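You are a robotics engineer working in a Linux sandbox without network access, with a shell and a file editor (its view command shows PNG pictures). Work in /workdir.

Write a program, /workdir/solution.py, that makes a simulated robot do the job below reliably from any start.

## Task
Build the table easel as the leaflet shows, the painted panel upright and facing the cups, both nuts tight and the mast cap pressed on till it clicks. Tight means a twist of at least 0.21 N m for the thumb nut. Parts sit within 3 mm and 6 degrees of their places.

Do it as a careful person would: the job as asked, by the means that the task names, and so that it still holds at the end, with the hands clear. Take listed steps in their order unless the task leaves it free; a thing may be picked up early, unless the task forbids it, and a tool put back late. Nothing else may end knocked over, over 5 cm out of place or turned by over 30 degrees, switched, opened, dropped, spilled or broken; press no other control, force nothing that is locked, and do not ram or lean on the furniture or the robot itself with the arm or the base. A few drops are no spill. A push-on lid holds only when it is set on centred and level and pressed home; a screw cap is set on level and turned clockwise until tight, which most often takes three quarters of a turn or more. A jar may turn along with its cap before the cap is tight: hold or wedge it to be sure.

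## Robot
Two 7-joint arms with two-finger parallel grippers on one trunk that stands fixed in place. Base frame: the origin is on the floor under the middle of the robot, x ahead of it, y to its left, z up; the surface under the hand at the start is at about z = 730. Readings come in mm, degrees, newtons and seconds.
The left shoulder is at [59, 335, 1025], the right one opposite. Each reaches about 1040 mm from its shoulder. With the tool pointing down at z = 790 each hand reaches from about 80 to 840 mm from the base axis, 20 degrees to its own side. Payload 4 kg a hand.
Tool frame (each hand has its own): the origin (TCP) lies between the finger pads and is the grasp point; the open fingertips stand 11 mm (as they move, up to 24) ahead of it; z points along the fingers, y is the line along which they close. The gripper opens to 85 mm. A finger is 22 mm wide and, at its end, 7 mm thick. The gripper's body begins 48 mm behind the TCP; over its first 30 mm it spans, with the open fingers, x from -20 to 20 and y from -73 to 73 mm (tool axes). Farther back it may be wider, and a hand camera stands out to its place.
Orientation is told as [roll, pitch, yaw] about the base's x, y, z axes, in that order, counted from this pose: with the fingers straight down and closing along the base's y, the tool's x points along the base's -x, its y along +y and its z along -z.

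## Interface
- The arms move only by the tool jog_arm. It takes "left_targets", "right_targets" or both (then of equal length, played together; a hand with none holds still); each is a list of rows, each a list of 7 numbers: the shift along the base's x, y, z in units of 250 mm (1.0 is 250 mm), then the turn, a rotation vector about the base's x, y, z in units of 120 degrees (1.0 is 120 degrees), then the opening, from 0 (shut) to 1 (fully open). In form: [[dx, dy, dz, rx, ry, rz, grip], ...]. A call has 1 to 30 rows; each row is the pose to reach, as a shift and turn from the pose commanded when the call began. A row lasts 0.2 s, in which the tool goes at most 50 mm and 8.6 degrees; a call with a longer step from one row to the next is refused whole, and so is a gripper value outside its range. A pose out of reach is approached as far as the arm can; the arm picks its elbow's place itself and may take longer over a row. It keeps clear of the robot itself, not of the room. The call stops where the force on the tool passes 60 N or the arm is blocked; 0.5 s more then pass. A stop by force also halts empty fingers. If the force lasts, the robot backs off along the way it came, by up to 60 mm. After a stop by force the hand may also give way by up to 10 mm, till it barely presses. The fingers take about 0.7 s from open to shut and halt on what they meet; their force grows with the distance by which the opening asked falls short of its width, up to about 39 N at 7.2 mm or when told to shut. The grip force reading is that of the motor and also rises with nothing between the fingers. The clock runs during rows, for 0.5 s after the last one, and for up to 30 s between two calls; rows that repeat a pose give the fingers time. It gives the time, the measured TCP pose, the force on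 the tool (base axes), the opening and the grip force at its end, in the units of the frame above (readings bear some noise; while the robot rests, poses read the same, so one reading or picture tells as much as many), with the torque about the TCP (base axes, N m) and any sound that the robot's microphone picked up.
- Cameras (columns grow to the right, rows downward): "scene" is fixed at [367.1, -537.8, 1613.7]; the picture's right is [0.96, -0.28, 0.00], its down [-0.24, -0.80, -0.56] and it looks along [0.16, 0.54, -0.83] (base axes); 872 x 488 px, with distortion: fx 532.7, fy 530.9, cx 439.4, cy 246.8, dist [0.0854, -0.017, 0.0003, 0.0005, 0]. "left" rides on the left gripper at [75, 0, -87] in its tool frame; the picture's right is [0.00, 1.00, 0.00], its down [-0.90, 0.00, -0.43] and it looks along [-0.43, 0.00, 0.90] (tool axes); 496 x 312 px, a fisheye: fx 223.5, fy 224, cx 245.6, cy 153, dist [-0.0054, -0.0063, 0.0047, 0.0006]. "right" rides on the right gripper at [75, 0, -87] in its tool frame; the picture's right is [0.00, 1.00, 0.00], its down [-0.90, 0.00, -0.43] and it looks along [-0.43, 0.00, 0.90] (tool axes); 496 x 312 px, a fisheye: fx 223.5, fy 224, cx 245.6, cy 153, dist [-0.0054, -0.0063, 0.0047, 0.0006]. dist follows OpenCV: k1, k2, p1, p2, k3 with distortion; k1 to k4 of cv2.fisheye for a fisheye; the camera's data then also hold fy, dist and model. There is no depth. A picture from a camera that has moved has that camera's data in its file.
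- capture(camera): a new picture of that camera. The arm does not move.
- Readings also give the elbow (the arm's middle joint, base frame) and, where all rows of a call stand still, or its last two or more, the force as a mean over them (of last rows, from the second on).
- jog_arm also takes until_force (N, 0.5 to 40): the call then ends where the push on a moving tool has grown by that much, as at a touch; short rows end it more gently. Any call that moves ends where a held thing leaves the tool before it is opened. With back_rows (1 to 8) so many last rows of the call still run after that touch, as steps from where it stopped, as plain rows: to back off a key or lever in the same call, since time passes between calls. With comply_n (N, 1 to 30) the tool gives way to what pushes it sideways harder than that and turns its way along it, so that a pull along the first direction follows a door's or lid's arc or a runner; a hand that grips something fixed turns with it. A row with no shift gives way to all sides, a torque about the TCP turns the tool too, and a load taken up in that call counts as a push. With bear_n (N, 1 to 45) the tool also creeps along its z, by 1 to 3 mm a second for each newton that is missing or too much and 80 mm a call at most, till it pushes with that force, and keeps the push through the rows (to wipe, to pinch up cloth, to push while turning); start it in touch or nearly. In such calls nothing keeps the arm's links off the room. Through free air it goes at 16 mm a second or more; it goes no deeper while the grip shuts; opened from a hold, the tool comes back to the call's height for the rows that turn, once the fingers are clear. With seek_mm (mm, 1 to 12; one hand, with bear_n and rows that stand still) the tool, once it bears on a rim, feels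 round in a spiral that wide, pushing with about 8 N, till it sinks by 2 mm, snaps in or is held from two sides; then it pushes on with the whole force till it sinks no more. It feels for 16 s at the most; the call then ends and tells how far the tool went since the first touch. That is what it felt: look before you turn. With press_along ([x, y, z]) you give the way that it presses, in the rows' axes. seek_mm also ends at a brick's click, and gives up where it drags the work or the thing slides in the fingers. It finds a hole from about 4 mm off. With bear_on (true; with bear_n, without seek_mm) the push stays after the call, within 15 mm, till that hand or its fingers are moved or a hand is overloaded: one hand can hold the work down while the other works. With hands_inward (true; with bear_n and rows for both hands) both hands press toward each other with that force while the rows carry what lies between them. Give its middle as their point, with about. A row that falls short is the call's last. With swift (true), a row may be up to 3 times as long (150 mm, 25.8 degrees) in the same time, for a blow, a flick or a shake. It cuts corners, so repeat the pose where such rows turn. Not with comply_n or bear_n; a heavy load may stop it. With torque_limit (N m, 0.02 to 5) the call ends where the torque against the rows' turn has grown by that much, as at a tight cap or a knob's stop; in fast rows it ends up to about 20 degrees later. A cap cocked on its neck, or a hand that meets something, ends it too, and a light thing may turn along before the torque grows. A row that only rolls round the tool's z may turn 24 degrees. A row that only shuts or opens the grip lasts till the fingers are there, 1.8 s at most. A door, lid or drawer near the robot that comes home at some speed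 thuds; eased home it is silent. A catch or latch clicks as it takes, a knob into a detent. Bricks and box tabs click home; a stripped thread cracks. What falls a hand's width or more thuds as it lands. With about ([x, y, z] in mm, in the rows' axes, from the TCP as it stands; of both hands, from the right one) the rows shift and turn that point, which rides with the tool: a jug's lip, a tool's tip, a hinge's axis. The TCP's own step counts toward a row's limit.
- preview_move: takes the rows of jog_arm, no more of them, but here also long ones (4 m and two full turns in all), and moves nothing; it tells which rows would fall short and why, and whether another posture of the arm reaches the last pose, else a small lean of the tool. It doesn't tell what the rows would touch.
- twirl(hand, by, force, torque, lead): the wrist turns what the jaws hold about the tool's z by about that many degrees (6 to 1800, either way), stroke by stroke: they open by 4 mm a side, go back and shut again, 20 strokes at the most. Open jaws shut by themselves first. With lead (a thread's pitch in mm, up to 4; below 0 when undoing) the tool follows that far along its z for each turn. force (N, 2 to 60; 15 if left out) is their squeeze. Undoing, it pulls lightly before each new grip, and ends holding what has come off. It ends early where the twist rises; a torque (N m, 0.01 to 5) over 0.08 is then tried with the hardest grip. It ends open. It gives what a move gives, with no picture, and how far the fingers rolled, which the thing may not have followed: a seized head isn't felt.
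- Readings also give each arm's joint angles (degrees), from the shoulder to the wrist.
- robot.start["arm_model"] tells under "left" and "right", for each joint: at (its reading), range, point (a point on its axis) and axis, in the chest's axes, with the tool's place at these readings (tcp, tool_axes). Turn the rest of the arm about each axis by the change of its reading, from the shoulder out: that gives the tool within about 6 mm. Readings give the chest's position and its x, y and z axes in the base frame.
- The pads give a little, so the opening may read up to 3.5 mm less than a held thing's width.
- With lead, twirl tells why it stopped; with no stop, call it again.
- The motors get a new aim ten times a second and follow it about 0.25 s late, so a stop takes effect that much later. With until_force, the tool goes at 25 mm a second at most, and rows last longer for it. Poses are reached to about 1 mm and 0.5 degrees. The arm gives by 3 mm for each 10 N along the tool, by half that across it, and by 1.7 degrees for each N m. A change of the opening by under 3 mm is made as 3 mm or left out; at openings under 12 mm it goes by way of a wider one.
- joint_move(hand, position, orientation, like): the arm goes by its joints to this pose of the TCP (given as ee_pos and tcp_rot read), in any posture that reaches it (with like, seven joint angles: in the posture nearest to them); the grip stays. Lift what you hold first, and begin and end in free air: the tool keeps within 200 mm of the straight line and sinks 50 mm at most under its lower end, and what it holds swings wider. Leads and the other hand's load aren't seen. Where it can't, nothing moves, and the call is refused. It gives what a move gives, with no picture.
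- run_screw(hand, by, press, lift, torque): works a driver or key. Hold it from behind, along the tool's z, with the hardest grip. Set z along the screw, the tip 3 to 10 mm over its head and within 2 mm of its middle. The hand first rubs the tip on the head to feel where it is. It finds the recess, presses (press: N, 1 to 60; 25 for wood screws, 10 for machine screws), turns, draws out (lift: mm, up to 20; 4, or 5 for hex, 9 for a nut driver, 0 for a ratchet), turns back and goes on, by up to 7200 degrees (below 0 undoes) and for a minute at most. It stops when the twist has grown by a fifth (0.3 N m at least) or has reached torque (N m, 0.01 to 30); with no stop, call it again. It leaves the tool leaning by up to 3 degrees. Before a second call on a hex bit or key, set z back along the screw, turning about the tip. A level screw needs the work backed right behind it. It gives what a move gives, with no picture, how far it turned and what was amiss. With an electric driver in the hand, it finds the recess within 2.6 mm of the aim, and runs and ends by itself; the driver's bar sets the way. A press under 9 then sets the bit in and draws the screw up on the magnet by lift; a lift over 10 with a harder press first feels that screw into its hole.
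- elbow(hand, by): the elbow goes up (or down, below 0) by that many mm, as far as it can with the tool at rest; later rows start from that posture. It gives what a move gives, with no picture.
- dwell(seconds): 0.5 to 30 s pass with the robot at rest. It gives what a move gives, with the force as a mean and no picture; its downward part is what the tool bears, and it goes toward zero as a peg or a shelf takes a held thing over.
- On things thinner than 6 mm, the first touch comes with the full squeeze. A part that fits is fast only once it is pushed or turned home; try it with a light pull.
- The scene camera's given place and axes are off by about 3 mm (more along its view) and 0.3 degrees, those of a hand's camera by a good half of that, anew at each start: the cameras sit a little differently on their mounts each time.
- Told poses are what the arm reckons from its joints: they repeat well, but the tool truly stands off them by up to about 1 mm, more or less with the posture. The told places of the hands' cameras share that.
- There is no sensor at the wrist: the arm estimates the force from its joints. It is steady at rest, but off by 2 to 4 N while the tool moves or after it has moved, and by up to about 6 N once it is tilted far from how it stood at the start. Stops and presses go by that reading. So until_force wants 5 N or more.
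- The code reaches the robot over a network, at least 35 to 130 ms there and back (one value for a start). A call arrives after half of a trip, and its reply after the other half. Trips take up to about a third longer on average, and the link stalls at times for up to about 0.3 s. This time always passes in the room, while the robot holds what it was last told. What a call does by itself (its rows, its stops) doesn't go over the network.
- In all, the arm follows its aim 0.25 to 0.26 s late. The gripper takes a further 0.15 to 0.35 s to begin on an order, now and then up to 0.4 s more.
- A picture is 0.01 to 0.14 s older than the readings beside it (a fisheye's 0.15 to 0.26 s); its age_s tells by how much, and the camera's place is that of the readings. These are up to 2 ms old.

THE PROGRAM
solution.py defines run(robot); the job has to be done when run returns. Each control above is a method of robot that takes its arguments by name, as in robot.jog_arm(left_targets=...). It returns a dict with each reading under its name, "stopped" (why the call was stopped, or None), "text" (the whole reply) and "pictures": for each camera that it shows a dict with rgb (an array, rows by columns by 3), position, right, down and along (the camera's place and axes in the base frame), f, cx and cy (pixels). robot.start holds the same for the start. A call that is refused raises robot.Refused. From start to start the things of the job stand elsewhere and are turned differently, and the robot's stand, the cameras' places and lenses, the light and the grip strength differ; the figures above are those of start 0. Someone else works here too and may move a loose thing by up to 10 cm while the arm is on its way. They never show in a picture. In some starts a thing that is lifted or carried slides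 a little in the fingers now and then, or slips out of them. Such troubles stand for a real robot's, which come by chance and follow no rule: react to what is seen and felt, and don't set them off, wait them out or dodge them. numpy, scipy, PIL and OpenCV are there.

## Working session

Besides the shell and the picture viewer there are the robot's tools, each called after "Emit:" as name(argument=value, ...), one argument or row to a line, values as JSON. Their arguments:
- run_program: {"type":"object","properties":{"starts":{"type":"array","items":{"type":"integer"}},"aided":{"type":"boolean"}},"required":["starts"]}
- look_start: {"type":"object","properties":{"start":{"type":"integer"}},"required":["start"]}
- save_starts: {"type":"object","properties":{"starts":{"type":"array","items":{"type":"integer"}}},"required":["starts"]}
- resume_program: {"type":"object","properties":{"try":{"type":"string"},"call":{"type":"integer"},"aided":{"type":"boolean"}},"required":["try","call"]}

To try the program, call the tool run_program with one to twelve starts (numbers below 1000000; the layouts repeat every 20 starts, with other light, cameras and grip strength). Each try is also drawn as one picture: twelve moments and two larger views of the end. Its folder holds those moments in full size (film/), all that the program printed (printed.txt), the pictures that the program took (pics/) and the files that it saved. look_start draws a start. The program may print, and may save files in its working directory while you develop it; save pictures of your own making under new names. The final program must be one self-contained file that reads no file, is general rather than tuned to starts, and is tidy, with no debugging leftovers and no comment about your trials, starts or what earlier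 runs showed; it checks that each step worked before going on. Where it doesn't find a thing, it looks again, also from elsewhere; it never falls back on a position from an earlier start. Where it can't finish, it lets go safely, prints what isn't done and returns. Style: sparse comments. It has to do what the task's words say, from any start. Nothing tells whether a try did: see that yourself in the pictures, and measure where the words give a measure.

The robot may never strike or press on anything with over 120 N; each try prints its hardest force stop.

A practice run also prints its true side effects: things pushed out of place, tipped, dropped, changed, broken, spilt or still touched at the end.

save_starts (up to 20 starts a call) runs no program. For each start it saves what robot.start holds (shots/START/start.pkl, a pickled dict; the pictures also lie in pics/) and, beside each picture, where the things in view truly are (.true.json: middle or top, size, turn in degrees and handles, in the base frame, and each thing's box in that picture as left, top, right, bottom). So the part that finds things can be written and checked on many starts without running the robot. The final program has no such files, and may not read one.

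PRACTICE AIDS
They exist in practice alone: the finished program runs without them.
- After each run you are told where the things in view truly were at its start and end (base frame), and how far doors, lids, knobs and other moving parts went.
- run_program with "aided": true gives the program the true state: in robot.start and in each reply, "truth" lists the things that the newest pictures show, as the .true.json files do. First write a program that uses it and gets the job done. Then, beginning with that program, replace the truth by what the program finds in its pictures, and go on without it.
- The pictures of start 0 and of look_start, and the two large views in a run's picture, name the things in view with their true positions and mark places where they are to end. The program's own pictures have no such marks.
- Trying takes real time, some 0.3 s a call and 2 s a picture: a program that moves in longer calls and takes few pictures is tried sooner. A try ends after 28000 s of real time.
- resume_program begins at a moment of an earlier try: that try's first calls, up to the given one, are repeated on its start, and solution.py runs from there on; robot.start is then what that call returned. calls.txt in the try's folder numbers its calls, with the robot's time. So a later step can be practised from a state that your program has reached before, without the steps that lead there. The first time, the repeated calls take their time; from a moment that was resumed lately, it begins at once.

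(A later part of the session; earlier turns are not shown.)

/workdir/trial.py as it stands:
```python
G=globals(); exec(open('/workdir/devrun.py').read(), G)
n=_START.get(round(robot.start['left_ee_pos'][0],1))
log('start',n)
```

```bash
cd /workdir && cat src/i_job.py
```

```text
# ---------------------------------------------------------------- building

# The leaflet's steps: a part, and on which side of the easel it goes.
STEPS = [(kind, side) for kind, sides in (
    ('upright', SIDES), ('peg', SIDES), ('ledge', [0]), ('rail', [0]), ('washer', SIDES), ('nut', SIDES), ('mast', [0]),
    ('peg', [0]), ('panel', [0]), ('clamp', [0]), ('cap', [0]), ('cup', SIDES)) for side in sides]
SEARCH = [np.zeros(3)] + [n * r for r, k in ((.7, 4), (1.4, 6), (2.2, 9)) for n in circle(k)[np.argsort(np.arange(k) % 3, kind='stable')]]
PECKS = (0, .6, -.6, 1.2, -1.2, .3, -.3, .9, -.9, 1.7, -1.7)
# The thread's pitch, the height of a tight nut on its post, and more turning than it takes to get there.
PITCH, SEAT, RUN = 1.2, 172., 2900.
TWIST = .25
# Sharp-edged fits go in corner first: the corner, the tilt, where it starts beside its place and how far past that it is drawn.
CORNERS = {
    'ledge': ((-10.5, 0, 0), (0, -15, 0), (-2, 2.5, 0), (2, 0, 0)),
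    'mast': ((-4.2, 7.7, -21), (-10, -14, 0), (2, -2.5, 0), (-2.5, 1.2, 0)),
    'clamp': ((-7.5, 11.5, 0), (-8, -10, 0), (-1.5, 1.5, 0), (2.5, -1.2, 0)),
    'cup': ((-19, 0, 4), (0, -8, 0), (2.2, 0, 0), (-.4, 0, 0)),
}
# How deep that corner is when the tilted part rests on the rim.
DIPS = {'ledge': 5.4, 'mast': 1.8, 'clamp': 2.3}


class Misfit(Exception):
    """A part does not go in, or its place is not to be seen."""


class Site:
    """Where a part first meets its place (entry), where it is let go (handed), where it ends, and what guides it.

    Over the last `lead` mm before its entry it is already between other parts.
    """

    def __init__(self, kind, entry, final, guides, lead=0., rest=0.):
        self.kind, self.entry, self.final, self.guides, self.lead = kind, entry, final, guides, lead
        self.way = unit(final[:3, 3] - entry[:3, 3])
        self.handed = shifted(final, -self.way * rest)
        self.corner, self.tilt, self.aside, self.past = np.array(CORNERS.get(kind, np.zeros((4, 3)))) @ entry[:3, :3].T
        self.track = [self.before(lead + (12 if rest else 22)), self.before(3), self.before(-16 if kind == 'ledge' else -4), self.handed]
        if kind == 'panel':
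            self.track.insert(0, shifted(self.track[0], entry[:3, 0] * -45))

    def before(self, distance, aside=0.):
        # The ledge keeps what tilt its play allows, which spares the arm's reach.
        tilts = ((-100, -85, -18, -10, -6, -3.5), (0, .07, .07, .25, .45, 1)) if self.kind == 'ledge' else ((-3.5, -2), (0, 1))
        T = turned(self.entry, self.tilt * np.interp(distance, *tilts), self.entry[:3, 3] + self.corner)
        return shifted(T, aside - self.way * distance)

    def depth(self, T):
        """How far a part's leading corner has gone in."""
        return self.way @ (place(T, self.corner @ self.entry[:3, :3]) - self.entry[:3, 3] - self.corner)

    def short(self, thing):
        """How far a held part still has to go."""
        return self.way @ (self.handed[:3, 3] - thing.T[:3, 3])


class Builder(Rig):
    def site(self, kind, side):
        def on(thing, at, depth, R=LEVEL, **more):
            final = thing.T @ pose(at, R)
            return Site(kind, final @ pose(Z * depth), final, [thing], **more)

        def across(height):
            a, b = (place(post.T, Z * height) for post in posts)
            return pose((a + b) / 2, swing(Y, (b - a) * [1, 1, 0]))

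        posts = [self.fitted.get(('upright', s)) for s in SIDES]
        post, ledge, rail, mast = (self.fitted.get(key) for key in (('upright', side), ('ledge', 0), ('rail', 0), ('mast', 0)))
        if kind == 'upright':
            return on(self.base, (0, side * POST, 0), 20)
        if kind == 'peg':
            return on(post, (-10, 0, 32), -30, LYING) if side else on(rail, (13, 0, 13.2), -30, LYING.T, rest=14)
        if kind == 'ledge':
            return Site(kind, across(146), across(35.5), posts, 38)
        if kind == 'rail':
            return Site(kind, across(184), across(146), posts)
        if kind in ('washer', 'nut'):
            return Site(kind, *[pose(place(post.T, Z * z)) for z in (184, 171 if kind == 'washer' else 179)], [post])
        if kind == 'mast':
            return on(rail, (0, 0, 22), 21)
        if kind == 'panel':
            return on(ledge, (-21.5, 0, 10), 10, lead=10)
        if kind == 'clamp':
            return on(mast, (0, 0, 28), 28, lead=9)
        if kind == 'cap':
            return on(mast, (0, 0, 56), 9)
        # A cup's bottom has play; only its wall, which begins higher up, fits closely.
        return on(self.base, (-80, side * 36, -8), 4, lead=4)

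    def loose(self, kind):
        return [t for t in self.things if t.kind == kind and t not in self.fitted.values()]

    # ------------------------------------------------------------ keeping track

    def follow_easel(self, views, guides=()):
        """Brings the easel, and then the parts that are to guide the next one, in line with the pictures. False if it is not there."""
        parts = [self.base, *self.fitted.values()]
        poses, level = [part.T for part in parts], shifted(self.base.T, Z * (MAT + 26 - self.base.T[2, 3]))
        update(self.base, views, self.things, doubt((.7, .7, .3), (.01, .01, .2)), doubt((4., 4., .3), (.01, .01, 2.)), level, parts[1:])
        if not self.shown(parts, views[-1:]):
            for part, T in zip(parts, poses):
                part.T = T
            return False
        for thing in guides:
            R, step = thing.T[:3, :3], next((k for k, t in self.fitted.items() if t is thing), None)
            if thing.kind == 'upright':
                foot = R @ (-Z * 10 - thing.shape.middle)
                update(thing, views, self.things, doubt((.4, .4, .15), (.3, .3, 1.), R, foot),
                       doubt((.6, .6, .15), (1.2, 1.2, 1.5), R, foot), self.site(*step).final)
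            elif thing.kind == 'mast':
                foot = R @ (-Z * 10 - thing.shape.middle)
                update(thing, views, self.things, doubt((.6, .6, .25), (.6, .8, .6), R, foot),
                       doubt((1., 1., .3), (1., 1.2, 1.2), R, foot), self.site(*step).final)
            elif thing.kind == 'peg':
                update(thing, views, self.things, doubt((.4, .4, 1.), .5, R), doubt((.4, .4, 8.), 2., R),
                       self.site(*step).final, jumps=[thing.T @ pose(Z * -d) for d in (5, 10, 15)])
            elif thing.kind == 'panel':
                self.follow_lean(thing, views, self.things)
            elif step:
                update(thing, views, self.things, doubt((.8, .8, .25), (.25, .25, .4)), doubt((2.5, 2.5, .4), (.7, .7, 1.)))
        return True

    def shown(self, things, views):
        """False if the pictures should show the things well and do not."""
        shown = due = 0
        for thing in things:
            fit, others = Thing(thing.kind, thing.T), [t for t in self.things if t is not thing]
            refine(fit, views, others, (3, 2, 1.5), doubt(.7, .5))
            shown, due = support(fit, views, others) + (shown, due)
        log('   shown', things[0].kind, round(shown), round(due)) if shown < .5 * due else None  # dev
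        return shown > .44 * due - 15

    def review(self):
        """Looks the easel over from two sides, and finds it again if it has been moved."""
        parts, views = [self.base, *self.fitted.values()], []
        for _ in range(2):
            views += filter(None, [self.vantage(place(self.base.T, [-30, 0, 60]), 300, views)])
        if views and not self.follow_easel(views, parts[1:]):
            others = [t for t in self.things if t not in parts]
            x, y, _ = self.base.middle
            found = landmark(Chart(views, (x - 260, x + 260), (y - 300, y + 300), others, 5.), 'base', others, np.arange(-60, 61, 3.))
            change = found.T @ inv(self.base.T) if found else np.eye(4)
            for part in parts:
                part.T = squared(change @ part.T)
            self.follow_easel(views, parts[1:])
        self.note('review', views, parts)  # dev
        return views

    def follow_lean(self, panel, views, others):
        """Measures how the panel leans on its foot, and where it stands if the pictures show its face."""
        foot, (normal, across, _) = panel.T[:3, 3], panel.T[:3, :3].T
        facing = abs(unit(views[-1].T[:3, 3] - panel.middle) @ normal) > .45
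        near, far = (doubt((d, d * (1 + 2 * facing), .4), (.3, lean, .7), panel.T[:3, :3], foot - panel.middle)
                     for d, lean in ((.7, 1.), (1.5, 5.)))
        jumps = [turned(righted(panel.T), across * a) for a in (-5, -2.5, 0, 2.5, 5)]
        update(panel, views, others, near, far, jumps=jumps + [shifted(panel.T, across * 4 * s) for s in SIDES if facing])

    def face(self, panel):
        """Measures the easel with a picture of the panel's painted side, and gives that picture."""
        side = unit(-panel.T[:3, 0] - Y * .25 * sum(arm.side for arm in self.arms if arm.thing))
        view = self.vantage(panel.middle - Z * 30, 290, side=side)
        return view if view and self.follow_easel([view], [self.fitted['ledge', 0]]) else None

    def watch(self, arm):
        """The hand that holds the panel sees only its edge, so the other one looks how it hangs."""
        panel, R = arm.thing, arm.at[:3, :3]
        view = self.face(panel)
        if view:
            pinch = place(arm.at, Z * 15)
            near, far = (doubt((d, 1., d), (.3, turn, .3), R, pinch - panel.middle) for d, turn in ((1.5, 1.), (4., 7.)))
            jumps = [turned(panel.T, R[:, 1] * a, pinch) for a in (-16, -8, -4, 4, 8, 16)]
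            was = panel.T  # dev
            if update(panel, [view], self.things, near, far, jumps=jumps):
                slide = offset(inv(arm.at) @ panel.T, arm.hold, place(inv(panel.T), pinch)) * [1, 0, 1, 0, 1, 0]
                arm.hold = arm.seat = nudged(arm.hold, slide, Z * 15)
            self.note('watch', [view], [panel, self.fitted['ledge', 0]], offset(panel.T, was, panel.shape.middle).round(1))  # dev
        self.park(self.other(arm))

    def follow_load(self, arm, view, slide=3., jolted=False):
        """Measures how the part sits in the fingers. A jolt is likely to have turned it there."""
        thing, R = arm.thing, arm.at[:3, :3]
        pinch = place(arm.at, Z * (tip(arm.plan.grip.width) - 6))
        # The hand's own camera cannot tell how a peg or a washer tilts.
        tilt = 1. if thing.kind in ('peg', 'washer') else 7.
        near = doubt((.5, .2, .5), (.3, 3. if jolted else .6, .3), R, pinch - thing.middle)
        far = doubt((slide, .2, slide), (.4, tilt, .5), R, pinch - thing.middle)
        jumps = [turned(thing.T, R[:, 1] * a, pinch) for a in (-18, -8, 8, 18) if tilt > 1]
        jumps += [shifted(thing.T, R @ n * 5) for n in (X, -X, Z, -Z) if slide > 1]
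        old, hold = arm.glimpse

        def credible(T):
            stayed, moved = (resemblance(thing.kind, old, old.tool @ hold, view, P) for P in (arm.at @ hold, T))
            log('   slip? %.2f %.2f' % (stayed, moved), offset(T, arm.at @ hold, thing.shape.middle).round(1))  # dev
            return stayed < max(.3, moved) and thing.kind != 'washer'

        slipped = update(thing, [view], self.things, near, far, arm.at @ arm.seat, jumps=jumps, credible=credible)
        arm.hold = inv(arm.at) @ thing.T
        arm.glimpse = view, arm.hold
        if slipped or jolted:
            arm.seat = arm.hold

    # ------------------------------------------------------------ taking and letting go

    def confirm(self, thing, view):
        """Makes sure that a thing is still there, and measures its place once more."""
        seen, others = Thing(thing.kind, thing.T), [t for t in self.things if t is not thing]
        tilt = .3 if levelled(thing, others) else 2.
        if thing.kind == 'panel':
            self.follow_lean(seen, [view], others)
        else:
            update(seen, [view], others, doubt((1., 1., .4), (tilt, tilt, 1.5)), doubt((4., 4., .4), (tilt, tilt, 6.)))
        if support(seen, [view], others)[1] > 40 and merit(seen, [view], others) < .33:
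            self.note('not there', [view], [thing])  # dev
            raise Astray
        was = thing.T  # dev
        thing.T = seen.T
        self.note('take', [view], [thing], offset(thing.T, was, thing.shape.middle).round(1))  # dev

    def seize(self, thing, way):
        arm, grip = way.arm, way.grip
        self.use(arm)
        arm.grip = way.gapes[0]
        tool = thing.T @ way.taken
        self.reach(arm, backed(tool), [tool, lifted(arm, thing, tool)])
        self.confirm(thing, self.look(arm))
        if thing.kind == 'panel':
            thing.T = righted(thing.T, .2)
        tool = thing.T @ way.taken
        self.move(arm, backed(tool, 22))
        if self.push(arm, tool) and gap(arm.at, tool)[0] > 2.5:
            log('   blocked', gap(arm.at, tool), arm.force)  # dev
            self.move(arm, backed(tool))
            raise Astray
        self.jaws(arm, max(grip.width - 4, 0) if thing.kind == 'cup' else 0)
        log('   grip', arm.opening, grip.width, offset(arm.at, tool, np.zeros(3)))  # dev
        if not max(grip.width - 4, arm.grip + 1.5) < arm.opening < grip.width + 2.5:
            self.jaws(arm, way.gapes[0])
            self.move(arm, backed(tool))
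            raise Astray
        # The fingers centre a part and square it up, but leave it as it was along the pads.
        miss = offset(inv(tool) @ arm.at, np.eye(4), np.zeros(3)) * [1, 0, 1, 0, 1, 0]
        arm.thing, arm.plan, arm.hold = thing, way, inv(way.given @ pose(miss[:3], rot(miss[3:])))
        arm.seat, arm.source, arm.glimpse = arm.hold, arm.at @ arm.hold, (self.look(arm), arm.hold)

    def take(self, thing, way):
        arm = way.arm
        self.seize(thing, way)
        if thing.kind == 'panel':
            self.move(arm, freed(thing, arm.aim))
        self.jog({arm: between(arm.aim, lifted(arm, thing, arm.aim), 6 if thing.kind == 'panel' else 16)})

    def let_go(self, arm, site=None):
        thing, arm.thing = arm.thing, None
        thing.views = []
        self.jaws(arm, arm.plan.gapes[1])
        if site and site.kind == 'peg':
            self.shove(arm, thing, site)
        self.jog({arm: between(arm.aim, withdrawn(arm, arm.aim))})

    def escape(self, arm):
        """Opens the hand and backs it out into free air."""
        room, arm.thing = self.room(arm), None
        self.jaws(arm, arm.plan.gapes[1])
        out = -arm.aim[:3, 2]
        ways = [out, unit(out + Z), Z, unit(Z - X), -X]
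        way = next((w for w in ways if room.admits(self.balls(arm), [shifted(arm.aim, w * d) for d in (15, 30, 50)], -1)), out)
        self.feel(arm, arm.within_reach(shifted(arm.aim, way * 50), REACH, 262), 15, 8)

    def set_down(self, arm, final):
        thing = arm.thing
        self.reach(arm, shifted(final, Z * 35) @ inv(arm.hold), [final @ inv(arm.hold)])
        view = self.look(arm)
        self.follow_load(arm, view)
        self.note('stage', [view], [thing])  # dev
< truncated lines 277-688 >
...(3), [shifted(arm.aim, -site.way * d)], .5))
        touch = shifted(arm.aim, -site.way * back)
        self.move(arm, shifted(touch, -site.way * 6))
        self.jaws(arm, 3)
        stopped = self.push(arm, shifted(touch, site.way * (site.way @ (site.final[:3, 3] - peg.T[:3, 3]) + beyond)), 8, 2)
        log('   shoved', back, stopped, gap(touch, arm.at), arm.force)  # dev
        self.move(arm, shifted(arm.aim, -site.way * 10))

    def reseat(self, side):
        """A front peg works loose while the rest is built. A corner of the shut fingers pushes it back from under the ledge."""
        peg, corners = self.fitted['peg', side], np.array(list(itertools.product((-11, 11), (-8.5, 8.5), [tip(3)])))

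        def tool(R):
            site = self.site('peg', side)
            ahead = corners @ R.T @ site.way
            corner = corners[ahead > ahead.max() - 1].mean(0)
            return pose(place(site.final, -Z * 13.4) - Z * 4.5 - R @ corner, R), site.way

        room, options = self.room(None, peg), []
        for arm, pitch, yaw in itertools.product(self.arms, (20, 27, 34), range(-60, 61, 15)):
            R = self.base.T[:3, :3] @ rot(Z * yaw) @ rot(Y * (pitch - 90)) @ rot(Z * 180) @ DOWN
            options.append((strain(arm, tool(R)[0]) + abs(yaw) / 15 + 4 * (peg.middle[1] * arm.side < -60), arm, R))
        for cost, arm, R in sorted(options, key=lambda option: option[0]):
            touch, way = tool(R)
            ready = shifted(touch, -way * 14)
            if cost < np.inf and room.admits(hand_balls(3), chain([backed(ready), ready, shifted(touch, way * 2)], 5), 1.5):
                self.use(arm)
                self.jaws(arm, 3)
                if self.travel(arm, backed(ready), [ready, shifted(touch, way * 8)]):
                    break
        else:
            log('   no reseat')  # dev
            return
        view = self.look(arm)
        if self.follow_easel([view], [self.fitted['upright', side]]):
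            touch, way = tool(R)
            ready = shifted(touch, -way * 14)
            self.move(arm, ready)
            stopped = self.push(arm, shifted(touch, way * 2), 8, 2)
            log('   reseat', arm.name, R[:, 2].round(2), stopped, offset(arm.at, touch, np.zeros(3))[:3], arm.force)  # dev
            self.feel(arm, ready, 15)
            self.jog({arm: between(arm.aim, withdrawn(arm, arm.aim))})
            self.note('reseated', [view, self.look(arm)], [peg])  # dev

    def overhead(self, point, lean, yaws):
        """The arms, the nearer first, with tool axes that lean so far toward the shoulder over a point."""
        for arm in sorted(self.arms, key=lambda a: norm(a.shoulder - point)):
            inward = unit((arm.shoulder - point) * [1, 1, 0])
            axes = [rot(cross(Z, inward) * lean) @ swing(-X, inward) @ rot(Z * yaw) @ DOWN for yaw in yaws]
            if arm.stretch(pose(point + Z * 20, axes[0])) < REACH:
                yield from ((arm, R) for R in axes)

    def press(self, cap):
        """Presses the cap home with the fingertips."""
        top = place(cap.T, Z * sum(cap.shape.dome))
        for arm, R in itertools.chain(*(self.overhead(top + Z * 15, lean, (0, 180)) for lean in range(0, 36, 7))):
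            tool = pose(top - R[:, 2] * tip(3), R)
            self.use(arm)
            if self.travel(arm, shifted(tool, Z * 30), [tool]):
                break
        else:
            raise Failed('the cap is out of reach')
        self.jaws(arm, 3)
        for force in (15, 28, 40):
            self.move(arm, shifted(tool, Z * 10))
            self.feel(arm, shifted(tool, -Z * 20), force, 2.5)
            log('   pressed', arm.at[2, 3] - tool[2, 3], arm.force)  # dev
            if 'snap' in self.heard:
                break
        self.move(arm, arm.within_reach(shifted(tool, Z * 40)))
        self.note('pressed', [self.look(arm)], [cap])  # dev
        if 'snap' not in self.heard:
            self.faults.append('the cap has not clicked')
        return True

    def true_up(self, panel):
        """Checks how the panel stands under the clamp, and corrects it."""
        for tries_left in (2, 1, 0):
            view = self.face(panel)
            if view:
                self.follow_lean(panel, [view], self.things)
            final = self.site('panel', 0).final
            miss = panel.middle - place(final, panel.shape.middle)
            self.note('faced', [view] * bool(view), [panel, self.fitted['ledge', 0]], miss)  # dev
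            if norm(miss[:2] * [1, 1.3]) < 2.5 or not tries_left or not self.nudge(panel, final[:3, 1] @ miss):
                break
        if norm(miss[:2]) > 3:
            self.faults.append('the panel stands askew')

    def nudge(self, panel, aside):
        """Pinches the clamped panel, which stands so far aside, and leads it to its place. Tells whether it could."""
        final, room = self.site('panel', 0).final, self.room(None, panel)
        options = [(strain(arm, final @ grip.T) + grip.cost, arm, grip) for arm in self.arms for grip in grips('panel')]
        for cost, arm, grip in sorted(options, key=lambda option: option[0]):
            tool = final @ grip.T
            if cost < np.inf and room.admits(hand_balls(22), [backed(tool, d) for d in range(0, 60, 10)], 4):
                self.use(arm)
                arm.grip = 22
                if self.travel(arm, backed(tool), [tool]):
                    break
        else:
            return False
        self.follow_easel([self.look(arm)])
        final = self.site('panel', 0).final
        tool = shifted(final, final[:3, 1] * aside) @ grip.T
        self.move(arm, backed(tool, 22))
        if not self.push(arm, tool) or gap(arm.at, tool)[0] < 2.5:
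            self.jaws(arm, 0)
            # Held quite plumb, it would tip the mast back.
            final = turned(final, final[:3, 1] * -1)
            self.move(arm, final @ grip.T, touching=True)
            log('   nudged', arm.name, arm.opening, arm.force, arm.moment)  # dev
            self.jaws(arm, 22)
            panel.T = final
        self.jog({arm: between(arm.aim, withdrawn(arm, arm.aim))})
        return True

    # ------------------------------------------------------------ the nuts

    def stroke(self, arm, q, tool, nut, degrees):
        """The poses of a turn about the nut's axis, as far as the arm can follow them, and the last posture."""
        upright = angle(tool[:3, 2], -Z) < 1
        axis, about = (-tool[:3, 2], tool[:3, 3]) if upright else (Z, nut.middle)
        n = int(np.ceil(abs(degrees) / (23 if upright else 8)))
        poses = [shifted(turned(tool, axis * a, about), Z * PITCH * a / 360) for a in np.arange(1, n + 1) * -degrees / n]
        room, balls = self.room(arm, nut), hand_balls(38)
        postures = arm.follow(q, list(itertools.takewhile(lambda T: arm.stretch(T) < REACH - 2 and room.admits(balls, [T]), poses)))
        postures = list(itertools.takewhile(lambda p: arm.slack(p) > min(7, arm.slack(q) - .5), postures))
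        return poses[:len(postures)], postures[-1] if postures else q

    def turn(self, arm, nut, degrees, torque=.3):
        """Turns the held nut clockwise. Tells how far it went and whether it stopped at the torque."""
        poses = self.stroke(arm, arm.q, arm.aim, nut, degrees)[0]
        if not poses:
            return 0., False
        steps = [arm.aim] + poses
        before = arm.moment  # dev
        stopped = self.jog({arm: poses}, True, torque_limit=torque)
        k = min(range(len(steps)), key=lambda i: gap(steps[i], arm.at)[1])
        went = k * gap(*steps[:2])[1]
        log('   turn %.0f of %.0f' % (went, len(poses) * gap(*steps[:2])[1]), bool(stopped), before, arm.moment, arm.force, arm.at[:3, 3], arm.opening)  # dev
        return went, bool(stopped)

    def wrench(self, nut):
        """The arm, its first pose and the length of the longest strokes with which it can turn a nut."""
        for lean, sweep in ((0, 300), (0, 200), (7, 160), (7, 120), (14, 120), (14, 90), (21, 90), (21, 60), (28, 60)):
            for arm, R in self.overhead(nut.middle, lean, (0, 180) if lean else range(0, 360, 20)):
                tool = turned(pose(place(nut.T, Z * 8.5) - R[:, 2] * (tip(27) - 4), R), Z * sweep / 2, nut.middle)
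                q = arm.route(arm.q, arm.aim, backed(tool, 25), hand_balls(38), self.room(arm, nut), [tool])[1]
                if q is not None and len(self.stroke(arm, q, tool, nut, sweep)[0]) * (8 if lean else 23) >= sweep:
                    log('   wrench', arm.name, lean, sweep)  # dev
                    return arm, tool, sweep
        raise Failed('a nut is out of reach')

    def tighten(self, nut, post):
        """Runs a nut down stroke by stroke, and goes on till the hardest grip turns it no farther."""
        self.use(min(self.arms, key=lambda a: norm(a.shoulder - nut.middle)))
        arm, first, sweep = self.wrench(nut)
        self.use(arm)
        arm.grip, total, stops = 38, 0., 0
        self.reach(arm, backed(first, 25))
        self.push(arm, first)
        for _ in range(70):
            self.jaws(arm, 0)
            went, stopped = self.turn(arm, nut, sweep)
            total, stops = total + went, stops + 1 if stopped and went < 100 else 0
            sink = min(PITCH * went / 360, nut.T[2, 3] - post.T[2, 3] - SEAT)
            nut.T, first = shifted(nut.T, -Z * sink), shifted(first, -Z * sink)
            self.jaws(arm, 38)
            back = self.stroke(arm, arm.q, arm.aim, nut, -went)[0]
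            self.jog({arm: [shifted(T, Z * (first[2, 3] - T[2, 3])) for T in back] + [first]})
            if total > RUN or stops > 1 and total > RUN / 2:
                break
        nut.T = shifted(nut.T, Z * (post.T[2, 3] + SEAT - nut.T[2, 3]))
        if not self.snug(arm, nut, sweep):
            self.faults.append('a nut was not felt to be tight')
        self.jog({arm: between(arm.aim, withdrawn(arm, arm.aim))})
        self.note('tight', [self.look(arm)], [nut], total)  # dev
        return True

    def snug(self, arm, nut, sweep):
        """Gives a nut its last twist. Tells whether that was felt."""
        if angle(arm.aim[:3, 2], -Z) < 1:
            self.jog({arm: self.stroke(arm, arm.q, arm.aim, nut, sweep / 2)[0] or [arm.aim]})
            for _ in range(4):
                reply = self.robot.twirl(hand=arm.name, by=120, force=60, torque=TWIST)
                self.read(reply)
                arm.aim = arm.at
                log('   twirl', [l for l in reply['text'].split('\n') if l.startswith(('fingers', 'strokes', 'stopped'))])  # dev
                if 'twist' in (reply['stopped'] or ''):
                    self.jaws(arm, 38)
                    return True
            self.jaws(arm, 38)
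            return False
        first, felt = arm.aim, 0
        for _ in range(8):
            self.jaws(arm, 0)
            went, stopped = self.turn(arm, nut, min(sweep, 64), TWIST)
            self.jaws(arm, 38)
            self.jog({arm: self.stroke(arm, arm.q, arm.aim, nut, -went)[0] + [first]})
            felt += stopped
            if felt > 2:
                return True
        return False

    def draw_near(self):
        """Draws a base that stands at the end of the arms' reach a little closer, by its two recesses."""
        base, way = self.base, -self.base.T[:3, 0]
        if all(min(arm.stretch(pose(place(base.T, [0, s * POST, 200]), DOWN)) for arm in self.arms) < REACH for s in SIDES):
            return
        room, hull = Room([t for t in self.things if t not in (self.mat, base)]), place(base.T, base.shape.hull + Z * 9)
        shift = max(itertools.takewhile(lambda d: not d or not room.touches(hull + way * d, np.full(len(hull), 8.)), range(0, 41, 5)))
        hook = pose((-80, 0, tip(65) - 5), DOWN)
        arm = min(self.arms, key=lambda a: a.stretch(base.T @ hook))
        self.use(arm)
        arm.grip = 65
        if shift > 10 and self.travel(arm, backed(base.T @ hook), [base.T @ hook]):
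            self.follow_easel([self.look(arm)])
            tool = base.T @ hook
            self.move(arm, backed(tool, 15))
            if not self.push(arm, tool):
                self.feel(arm, shifted(tool, way * (shift + 9)), 20)
                base.T = shifted(base.T, way * max(way @ (arm.at[:3, 3] - tool[:3, 3]) - 9, 0))
                self.move(arm, shifted(arm.aim, -way * 5))
            self.move(arm, backed(arm.aim))
            self.review()

    def prepare(self):
        """Fetches the parts that would be hard to reach behind the finished easel."""
        for thing in list(self.things):
            x, y, _ = place(inv(self.base.T), thing.middle)
            if thing.kind in KIT and x > 40 and abs(y) < 190:
                with contextlib.suppress(Failed):
                    self.persist(self.restage, lambda: thing)

    def build(self):
        self.survey()
        for thing in self.things:
            thing.views = self.views
        self.note('survey', self.views[2:], [])  # dev
        self.views = []
        self.prepare()
        self.draw_near()
        for step in STEPS:
            if step[0] in SKIP or step in SKIP: continue  # dev
            self.fit(step)
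            self.views = []
            for side in SIDES if step[0] == 'cap' else ():
                self.spare(self.reseat, side)
        self.spare(self.true_up, self.fitted['panel', 0])
        views = self.review()
        for thing in self.fitted.values():
            if not self.shown([thing], views) and not self.present(thing, views[-1]):
                self.faults.append(f'the {thing.kind} is not seen in its place')

    def leave(self):
        """Puts down what is still held and takes the hands away."""
        for arm in self.arms if self.mat else ():
            for action in (self.put_back, self.escape):
                with contextlib.suppress(Failed, Astray, self.robot.Refused):
                    if arm.thing:
                        action(arm)
            with contextlib.suppress(Failed, self.robot.Refused):
                self.park(arm)


def describe(way, start, final):  # dev
    def one(T): return '(z%s x%s s%.0f)' % (T[:3, 2].round(1), T[:3, 0].round(1), way.arm.stretch(T))  # dev
    return ' '.join([way.arm.name, 'w%g' % way.grip.width, str(way.grip.spot), 'c%.1f' % way.grip.cost, one(start @ way.taken), one(final @ way.given), str(way.gapes)])  # dev
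# dev
# dev
SKIP = ()  # dev
def run(robot):
    exec(open('/workdir/trial.py').read(), globals(), dict(robot=robot))  # dev
    builder = Builder(robot)
    try:
        builder.build()
    except Exception as reason:
        log('EXC', __import__('traceback').format_exc())  # dev
        left = dict.fromkeys(kind for kind, side in STEPS if (kind, side) not in builder.fitted)
        builder.faults.append(f'{reason}; still to fit: {", ".join(left) or "nothing"}')
    builder.leave()
    log('END', builder.reply['t'], builder.faults)  # dev
    for fault in builder.faults:
        print('Not done:', fault)
```

```bash
cd /workdir && sed -n 275,690p src/i_job.py
```

```text
        self.follow_load(arm, view)
        self.note('stage', [view], [thing])  # dev
        self.bring(arm, shifted(final, Z * 8))
        self.push(arm, shifted(final, -Z * .5) @ inv(arm.hold), 6, 2)
        thing.T = final
        self.let_go(arm)

    def put_back(self, arm):
        arm.plan.gapes = arm.plan.gapes[::-1]
        self.set_down(arm, arm.source)

    def clutter(self, thing):
        return Solids.join(t.shape.bulk.moved(t.T) for t in self.things if t not in (thing, self.mat))

    def stages(self, thing):
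        """Poses on free spots of the mat in which a part may be easier to take, the likelier ones first."""
        spots = place(self.mat.T, grid((-135, 136), (-390, 391), 15, 0.).reshape(-1, 3))
        spots, solids = spots[place(inv(self.base.T), spots)[:, 0] < 0], self.clutter(thing)
        free = np.minimum(solids.distance(spots + Z * 5).min(1), solids.distance(spots + Z * 100).min(1) - 40)
        spots, free = spots[free > 25], free[free > 25]
        spots = spots[np.argsort(np.abs(spots[:, 1]) / 4 + np.abs(spots[:, 0] - 480) / 3 - np.minimum(free, 70) * 3)]
        rests = [usual_rest(thing.kind)]
        if thing.T[2, :3] @ rests[0][2] < .6:
            rests += [LYING] if thing.kind in ROUND else [rot((X if thing.kind == 'clamp' else Y) * s * 90) for s in SIDES]
        hull, options = spread(thing.shape.hull, 60), []
        for (n, rest), yaw in itertools.product(enumerate(rests), (0, 90, 180, 270)):
            R, chosen = rot(Z * yaw) @ rest, []
            for spot in spots if yaw == 0 or thing.kind not in ROUND or n else ():
                if len(chosen) < 5 and all(norm(spot - p) > 80 for p in chosen):
                    T = pose(spot - R @ thing.shape.middle * [1, 1, 0] - Z * (thing.shape.hull @ R[2]).min(), R)
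                    if solids.distance(place(T, hull)).min() > 8:
                        options.append((3 * n + len(chosen), T))
                        chosen.append(spot)
        return [T for _, T in sorted(options, key=lambda option: option[0])]

    def restage(self, thing, track=None):
        """Puts a part down elsewhere, or another way up, so that it can be taken for its place."""
        if thing.kind == 'panel':
            raise Failed('there is no way to take the panel')
        room = self.room(None, thing)
        stages = [T for T in self.stages(thing) if T[2, :3] @ usual_rest(thing.kind)[2] < .9
                  or not track or plan(self.arms, room, Thing(thing.kind, T), track, 12)]
        # A tilted part that cannot be taken square is taken a little askew.
        up = max(np.vstack([thing.T[:3, :3].T, -thing.T[:3, :3].T]), key=lambda axis: axis[2])
        askew = Thing(thing.kind, turned(thing.T, rotvec(swing(up, Z)) / 2, thing.middle))
        for like, final in itertools.product([thing, askew][:1 + (angle(up, Z) > 8)], stages):
            way = plan(self.arms, room, like, [shifted(final, Z * 35), final], 12)
            if way:
                way.taken = inv(thing.T) @ like.T @ way.taken
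                log('restage', thing.kind, describe(way, thing.T, final))  # dev
                self.take(thing, way)
                self.set_down(way.arm, final)
                thing.fallen |= thing.kind == 'peg'
                self.inspect(thing, 1)
                return True
        self.budge(thing, stages)
        thing.fallen = True
        self.recover(thing)
        return True

    def slides(self, thing):
        """Low, straight ways on which a part gets out onto the open mat, as three shifts each, the best first."""
        room, solids, hull, options = self.room(None, thing), self.clutter(thing), place(thing.T, spread(thing.shape.hull, 90)), []
        for length, way in itertools.product((30, 60, 100, 150, 210), [rot(Z * a) @ self.base.T[:3, 0] for a in range(0, 360, 30)]):
            shift = way * length + Z * (MAT - hull[:, 2].min())
            free = min(solids.distance(hull + shift).min(), solids.distance(hull + shift + Z * 100).min() - 35, 40)
            steps = np.arange(0, length + 1, 5)
            for rise in (3, 14, 30) if free > 15 and ground(hull + shift, [self.mat], .1).min() > MAT - 1 else ():
                if room.admits(np.c_[hull, np.zeros(len(hull))], [pose(Z * rise + way * d) for d in steps], np.minimum(steps / 15 - 2, 1.5)):
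                    options.append((length / 10 + rise / 3 - free, [Z * rise, Z * rise + way * length, shift]))
                    break
        return [slide for _, slide in sorted(options, key=lambda option: option[0])]

    def budge(self, thing, stages):
        """Holds a part wherever the fingers fit. One in the open is turned over, one in a tight spot is slid out."""
        room, options = self.room(None, thing), pinches(thing)
        if options and (thing.kind in ROUND or self.clutter(thing).distance(place(thing.T, thing.shape.hull)).min() > 15):
            for final in (shifted(T, Z * 5) for T in stages[:12]):
                way = plan(self.arms, room, thing, [shifted(final, Z * 35), final], 12, options)
                if way:
                    log('budge lift', thing.kind, describe(way, thing.T, final))  # dev
                    self.take(thing, way)
                    return self.set_down(way.arm, final)
        found = options and plan_slide(self.arms, room, thing, self.slides(thing), options)
        if not found:
            raise Failed(f'there is no way to take the {thing.kind}')
        way, path = found
        first = thing.T @ way.taken
        log('budge slide', thing.kind, describe(way, thing.T, thing.T), [T[:3, 3] - first[:3, 3] for T in path])  # dev
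        self.seize(thing, way)
        for T in [way.arm.aim @ inv(first) @ T for T in path]:
            self.push(way.arm, T, 9)
        self.let_go(way.arm)

    # ------------------------------------------------------------ putting together

    def bring(self, arm, T, touching=False):
        self.move(arm, T @ inv(arm.hold), touching=touching)

    def sight(self, arm, step, views, jolted=False):
        """Measures the held part and its place, with a new picture and the earlier ones that still hold."""
        views.append(self.look(arm))
        old, hold = self.site(*step), arm.hold  # dev
        self.follow_load(arm, views[-1], jolted=jolted)
        if not self.follow_easel(views, self.site(*step).guides):
            self.note('no easel', views[-1:], [self.base])  # dev
            raise Misfit
        site = self.site(*step)  # dev
        self.note('sight', views[-1:], [arm.thing] + site.guides, 'hold', offset(arm.hold, hold, np.zeros(3)).round(1), 'site', offset(site.entry, old.entry, np.zeros(3)).round(1))  # dev
        return self.site(*step)

    def approach(self, arm, step):
        """Carries the held part to just before its place, looking past it on the way."""
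        site, views = self.site(*step), []
        tool, *then = site.track @ inv(arm.hold)
        past = shifted(tool, X * -55 if step[0] == 'ledge' else (tool[:3, 0] @ site.way * site.way - tool[:3, 0]) * 35)
        clear = self.room(arm).admits(self.balls(arm), [past] + between(past, tool, 10), 3)
        if step[0] in ('peg', 'panel') or not clear or arm.stretch(past) > REACH or not self.travel(arm, past, [tool, *then]):
            self.reach(arm, tool, then)
        if step[0] == 'panel':
            self.watch(arm)
        site = self.sight(arm, step, views)
        if step[0] == 'panel':
            self.bring(arm, shifted(site.track[1], site.entry[:3, 0] * 2))
            site = self.sight(arm, step, views)
            self.push(arm, shifted(site.before(4), site.entry[:3, 0] * 2) @ inv(arm.hold))
            return site
        self.move(arm, site.track[0] @ inv(arm.hold), site.before(site.lead + 9) @ inv(arm.hold))
        site = self.sight(arm, step, views)
        if site.lead:
            self.feel(arm, site.before(4) @ inv(arm.hold))
        return site

    def insert(self, arm, step):
        """Brings the held part into its place. Where it catches, it is drawn back and tried a little to the side."""
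        kind, site = step[0], self.approach(arm, step)
        for attempt, aside in enumerate(SEARCH[:5] if kind in (*CORNERS, 'peg') else SEARCH):
            aside = swing(Z, site.way) @ aside * (1.7 if kind in ('rail', 'washer') else 1)
            if kind == 'peg':
                self.bring(arm, site.before(3, 2 * aside))
                if all(self.probe(arm, site, depth, 2 * aside) for depth in (11, site.depth(site.handed) + 1)):
                    return
            elif kind == 'cup':
                self.bring(arm, site.before(4, aside + site.aside))
                path = [site.before(-depth, aside + shift) @ inv(arm.hold) for depth, shift in ((2, site.aside), (2, site.past), (4.5, site.past))]
                stopped = self.jog({arm: chain([arm.aim, *path], 1.5, 1.5)}, True, until_force=8)
                log('   cup', bool(stopped), 'left %.1f' % site.short(arm.thing), arm.force)  # dev
                if site.short(arm.thing) < 1.5 or self.slide_home(arm, site, aside):
                    return
            elif kind in CORNERS:
                if self.angle_in(arm, step, aside) and self.slide_home(arm, self.site(*step), 0.):
                    return
            else:
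                bias = site.entry[:3, 0] * -1.2 * (kind == 'panel')
                self.bring(arm, site.before(3, aside + bias))
                stopped = self.feel(arm, site.before(-3.5, aside + bias) @ inv(arm.hold), 7, 1.5)
                caught = stopped or site.depth(arm.thing.T) < 1.9
                log('   caught %.1f' % site.depth(arm.thing.T), arm.force) if caught else None  # dev
                if (not caught or site.short(arm.thing) < 5.5) and self.slide_home(arm, site, aside):
                    return
            self.draw_out(arm, site)
            if attempt % 3 == 1 or kind in (*CORNERS, 'peg', 'upright'):
                site = self.sight(arm, step, [], kind == 'upright')
        raise Misfit

    def slide_home(self, arm, site, aside):
        """Pushes a part on to its seat. Tells whether it is in far enough to be let go."""
        thing, length = arm.thing, site.depth(site.handed)
        for force in (7, 10, 11, 12):
            start = site.depth(thing.T)
            depths = np.r_[np.arange(start + 4, length - 2, 5), length - .5, length + 1]
            stopped = self.jog({arm: [site.before(-d, aside) @ inv(arm.hold) for d in depths]}, True, until_force=force)
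            off = thing.T[:3, 3] - site.final[:3, 3] + site.way * site.short(thing)  # dev
            log('   home', bool(stopped), 'left %.1f' % site.short(thing), 'off', off.round(1), arm.force, arm.moment)  # dev
            if site.short(thing) < (5.5 if thing.kind == 'cap' else 2.5):
                return True
            if site.depth(thing.T) < 5 or force > 7 and site.depth(thing.T) < start + 3.5:
                break
            # The force reading is unsteady, so a stop is tried again.
            self.jog({arm: [shifted(arm.aim, -site.way * 1.5)]}, True)
        # A part that only binds in the fingers sinks home by itself.
        return site.depth(thing.T) > min(6, .4 * length)

    def draw_out(self, arm, site):
        depth = max(site.depth(arm.thing.T), 0)
        clear = shifted(site.before(-2 * depth), -site.way * (2 * depth + 2))
        self.jog({arm: chain([arm.aim, clear @ inv(arm.hold), site.before(4) @ inv(arm.hold)], 5, 4)}, True)

    def retreat(self, arm, step):
        """Draws the held part back the way it came."""
        site = self.site(*step)
        for T in site.track[-3::-1]:
            if site.depth(T) < site.depth(arm.thing.T):
                self.feel(arm, T @ inv(arm.hold), 15, 5)

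    def yielded(self, site, view, most):
        """How far a peg's hole has given way, by a picture."""
        guide = site.guides[0] if site.guides[0].kind == 'rail' else self.base
        others = [t for t in self.things if t is not guide]
        fits = [Thing(guide.kind, shifted(guide.T, site.way * d)) for d in np.arange(-1, most + 2, 2)]
        for fit in fits:
            refine(fit, [view], others, (5, 3, 2, 1.5), doubt((1.5, 1.5, .4), (.5, 1.5, 1.), self.base.T[:3, :3], site.entry[:3, 3] - guide.middle))
        best = max(fits, key=lambda fit: np.dot(support(fit, [view], others), (1, -.3)))
        return site.way @ ((best.T @ inv(guide.T) @ site.entry)[:3, 3] - site.entry[:3, 3])

    def probe(self, arm, site, depth, aside):
        """Pushes a peg so far into its hole. The loose easel yields before much is felt, so a picture has to tell if it went."""
        for force in (6, 8, 9):
            before = arm.force  # dev
            stopped = self.feel(arm, site.before(-depth, aside) @ inv(arm.hold), force, 2)
            view = self.look(arm)
            given = self.yielded(site, view, min(depth, 14))
            self.note('probe', [view], [arm.thing, *site.guides], stopped, 'depth %.1f/%.1f yield %.1f' % (site.depth(arm.thing.T), depth, given), arm.force - before)  # dev
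            if site.depth(arm.thing.T) - given > depth - (7 if site.guides[0].kind == 'rail' else 4):
                return True
            if not stopped or given > 2:
                break
        return False

    def peck(self, arm, site, tilted):
        """Sets the tilted ledge down at other and other places along it, till both posts drop into its holes. Gives that shift."""
        top, centre, shift = site.depth(arm.thing.T), 0., site.aside
        for second in (False, True):
            for y in PECKS[second:]:
                depth, start, shift = site.depth(arm.thing.T) - 2.7, shift, site.aside + site.entry[:3, 1] * (centre + y - 2.5)
                self.jog({arm: [tilted(depth, start)] * 2 + [tilted(depth, shift)]}, True)
                self.feel(arm, tilted(top + 8, shift), 7, 1.5)
                top, sunk = min(top, site.depth(arm.thing.T)), site.depth(arm.thing.T) - top
                log('   peck %.1f %.1f sunk %.1f' % (centre + y, (arm.thing.T[:3, 3] - site.entry[:3, 3]) @ site.entry[:3, 1], sunk), arm.force, arm.moment)  # dev
                if sunk > 3.8:
                    return shift
                # One post is in and now leans along with the ledge.
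                if sunk > 1.5 and not second:
                    centre += y
                    break

    def angle_in(self, arm, step, aside):
        """Dips a corner past the rim, draws it against the walls and straightens the part. Tells whether it is in."""
        site, thing = self.site(*step), arm.thing

        def tool(depth, shift):
            return site.before(-depth, aside + shift) @ inv(arm.hold)

        def tilted(depth, shift):
            return shifted(tool(0, shift), site.way * depth)

        def creep(*poses, **options):
            return self.jog({arm: chain([arm.aim, *poses], 1.5, 2)}, True, **options)

        self.move(arm, tool(-4, site.aside))
        self.move(arm, tool(-2, site.aside))
        stopped = self.feel(arm, tilted(6, site.aside), 7 if thing.kind == 'ledge' else 5, .7)
        log('   landed', stopped, '%.1f' % site.depth(thing.T), '%.1f' % site.depth(arm.aim @ arm.hold), arm.force, arm.moment)  # dev
        shift = self.peck(arm, site, tilted) if thing.kind == 'ledge' else site.aside
        if shift is None:
            return False
        past = site.past + site.entry[:3, 1] * (site.entry[:3, 1] @ shift) * (thing.kind == 'ledge')
        arm.hold = inv(arm.at) @ shifted(thing.T, site.way * (DIPS[thing.kind] - site.depth(thing.T)))
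        depth = DIPS[thing.kind] * .62
        creep(tilted(depth, shift), tilted(depth, past))
        log('   drawn %.1f' % site.depth(thing.T), arm.force, arm.moment)  # dev
        if thing.kind == 'ledge':
            stopped = creep(*[tool(d, past - site.past * k) for d, k in ((5, 0), (6, 0), (9, .3), (12, .7))], until_force=9)
        else:
            stopped = creep(shifted(tool(3.5, past), site.way * (depth - 3)), tool(7, past / 2), until_force=7)
        view = self.look(arm)
        self.follow_load(arm, view, .5 if thing.kind == 'ledge' else 3.)
        ends = [site.depth(shifted(thing.T, thing.T[:3, 1] * s * POST * (thing.kind == 'ledge'))) for s in SIDES]
        self.note('angled', [view], [thing], bool(stopped), np.array(ends), arm.force, arm.moment)  # dev
        if min(ends) > (7 if thing.kind == 'ledge' else 4):
            self.follow_easel([view])
            return True

    def examined(self, thing):
        doubtful = thing.fallen or thing.kind in ('nut', 'cap', 'cup') or not levelled(thing, self.things)
        if doubtful and not thing.checked and thing.kind != 'panel':
            self.inspect(thing, 1 if thing.T[2, 2] > .98 and not thing.fallen else 2)
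        thing.checked = True
        return thing

    def persist(self, action, choose):
        """Repeats an action till it tells that it is done, and finds the chosen part again if it goes astray."""
        for _ in range(8):
            thing = choose()
            try:
                self.unwind()
                if action(self.examined(thing)):
                    return
            except Astray:
                for arm in self.arms:
                    if arm.thing:
                        thing.fallen = True
                        self.escape(arm)
                self.recover(thing)
            except Blocked:
                log('blocked')  # dev
                self.leave()
        raise Failed(f'the {thing.kind} could not be put in place')

    def spare(self, action, *arguments):
        """Carries out a finishing touch, whose failure does not end the job."""
        try:
            self.unwind()
            action(*arguments)
        except Blocked as reason:
            self.faults.append(str(reason))
            self.leave()

    def fit(self, step):
        def choose():
            if step in self.fitted:
                return self.fitted[step]
            final, things = self.site(*step).final, self.loose(step[0])
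            if not things:
                raise Failed(f'no {step[0]} was found')
            return min(things, key=lambda t: norm(t.middle - final[:3, 3]) - 100 * (t.T[:3, 2] @ final[:3, 2]))

        def attempt(thing):
            if step in self.fitted:
                return True
            if thing.kind == 'ledge':
                self.check_pegs()
            track = self.site(*step).track
            way = plan(self.arms, self.room(None, thing), thing, track)
            if not way:
                for arm in self.arms:
                    self.park(arm, np.abs(arm.q - arm.home).max() > .15)
                way = plan(self.arms, self.room(None, thing), thing, track, 120 if thing.kind == 'panel' else 40)
            if not way:
                self.restage(thing, track)
                return False
            log('plan', step, describe(way, thing.T, track[-1]))  # dev
            self.take(thing, way)
            self.heard = ''
            try:
                self.insert(way.arm, step)
            except Misfit:
                log('misfit')  # dev
                self.retreat(way.arm, step)
                self.put_back(way.arm)
                self.inspect(thing, 1)
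                self.review()
                return False
            self.finish(way.arm, step)
            return step in self.fitted

        self.persist(attempt, choose)
        if step[0] == 'nut':
            self.persist(lambda nut: self.tighten(nut, self.fitted['upright', step[1]]), choose)
        if step[0] == 'cap' and 'snap' not in self.heard:
            self.persist(self.press, choose)

    def check_pegs(self):
        """Makes sure that the pegs which are to bear the ledge have stayed in."""
        pegs = [self.fitted['peg', side] for side in SIDES]
        view = self.vantage((pegs[0].middle + pegs[1].middle) / 2, 220, side=unit(Z - X) / 2)
        if view and self.follow_easel([view], pegs):
            self.note('pegs', [view], pegs)  # dev
            for side in SIDES:
                if not self.vouch(('peg', side), view):
                    self.fit(('peg', side))

    def finish(self, arm, step):
        thing, kind = arm.thing, step[0]
        if kind == 'nut':
            self.turn(arm, thing, 90)
        if kind == 'cap' and 'snap' not in self.heard:
            self.feel(arm, shifted(arm.aim, -Z * 7), 10, 1.5)
            log('   pushed', self.site(*step).short(thing), arm.force)  # dev
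        try:
            self.let_go(arm, self.site(*step))
        finally:
            thing.T = shifted(self.site(*step).final, -Z * 3 * (kind == 'washer'))
            self.fitted[step] = thing
        view = self.look(arm)
        was = thing.T  # dev
        self.follow_easel([view], [thing])
        self.note('done', [view], [thing], offset(thing.T, was, thing.shape.middle).round(1))  # dev
        if not self.vouch(step, view):
            return
        # A cup that has stuck aslant on the rim is set in anew.
        if kind == 'cup' and gap(thing.T, self.site(*step).final)[0] > 2.2 and step not in self.redone:
            log('   redo', gap(thing.T, self.site(*step).final))  # dev
            self.redone.add(step)
            del self.fitted[step]
            self.inspect(thing, 2)

    def vouch(self, step, view):
        """Whether a fitted part is in its place. If it is not, it is looked for and counts as loose again."""
        thing = self.fitted[step]
        if not self.present(thing, view):
            # A part that turns up nowhere else is merely hard to see.
            with contextlib.suppress(Lost):
                thing.fallen = True
                self.recover(thing)
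                del self.fitted[step]
        return step in self.fitted

    def present(self, thing, view):
        """Whether a picture, or one of two more from elsewhere, shows a fitted part in its place."""
        views = [view]
        while merit(thing, views[-1:], self.things) < .25:
            view = len(views) < 3 and self.vantage(thing.middle, 120 + thing.shape.radius, views)
            if not view:
                return len(views) < 2
            views.append(view)
            self.follow_easel([view], [thing])
            self.note('again', [view], [thing])  # dev
        return True

    def shove(self, arm, peg, site):
        """Pushes a peg that has just been let go home with the shut fingers, and as much farther as the easel yields."""
        room, beyond = Room([peg]), 9 if site.guides[0].kind == 'rail' else 2
        back = next(d for d in np.arange(0, 40, .5) if room.admits(hand_balls(3), [shifted(arm.aim, -site.way * d)], .5))
        touch = shifted(arm.aim, -site.way * back)
        self.move(arm, shifted(touch, -site.way * 6))
```

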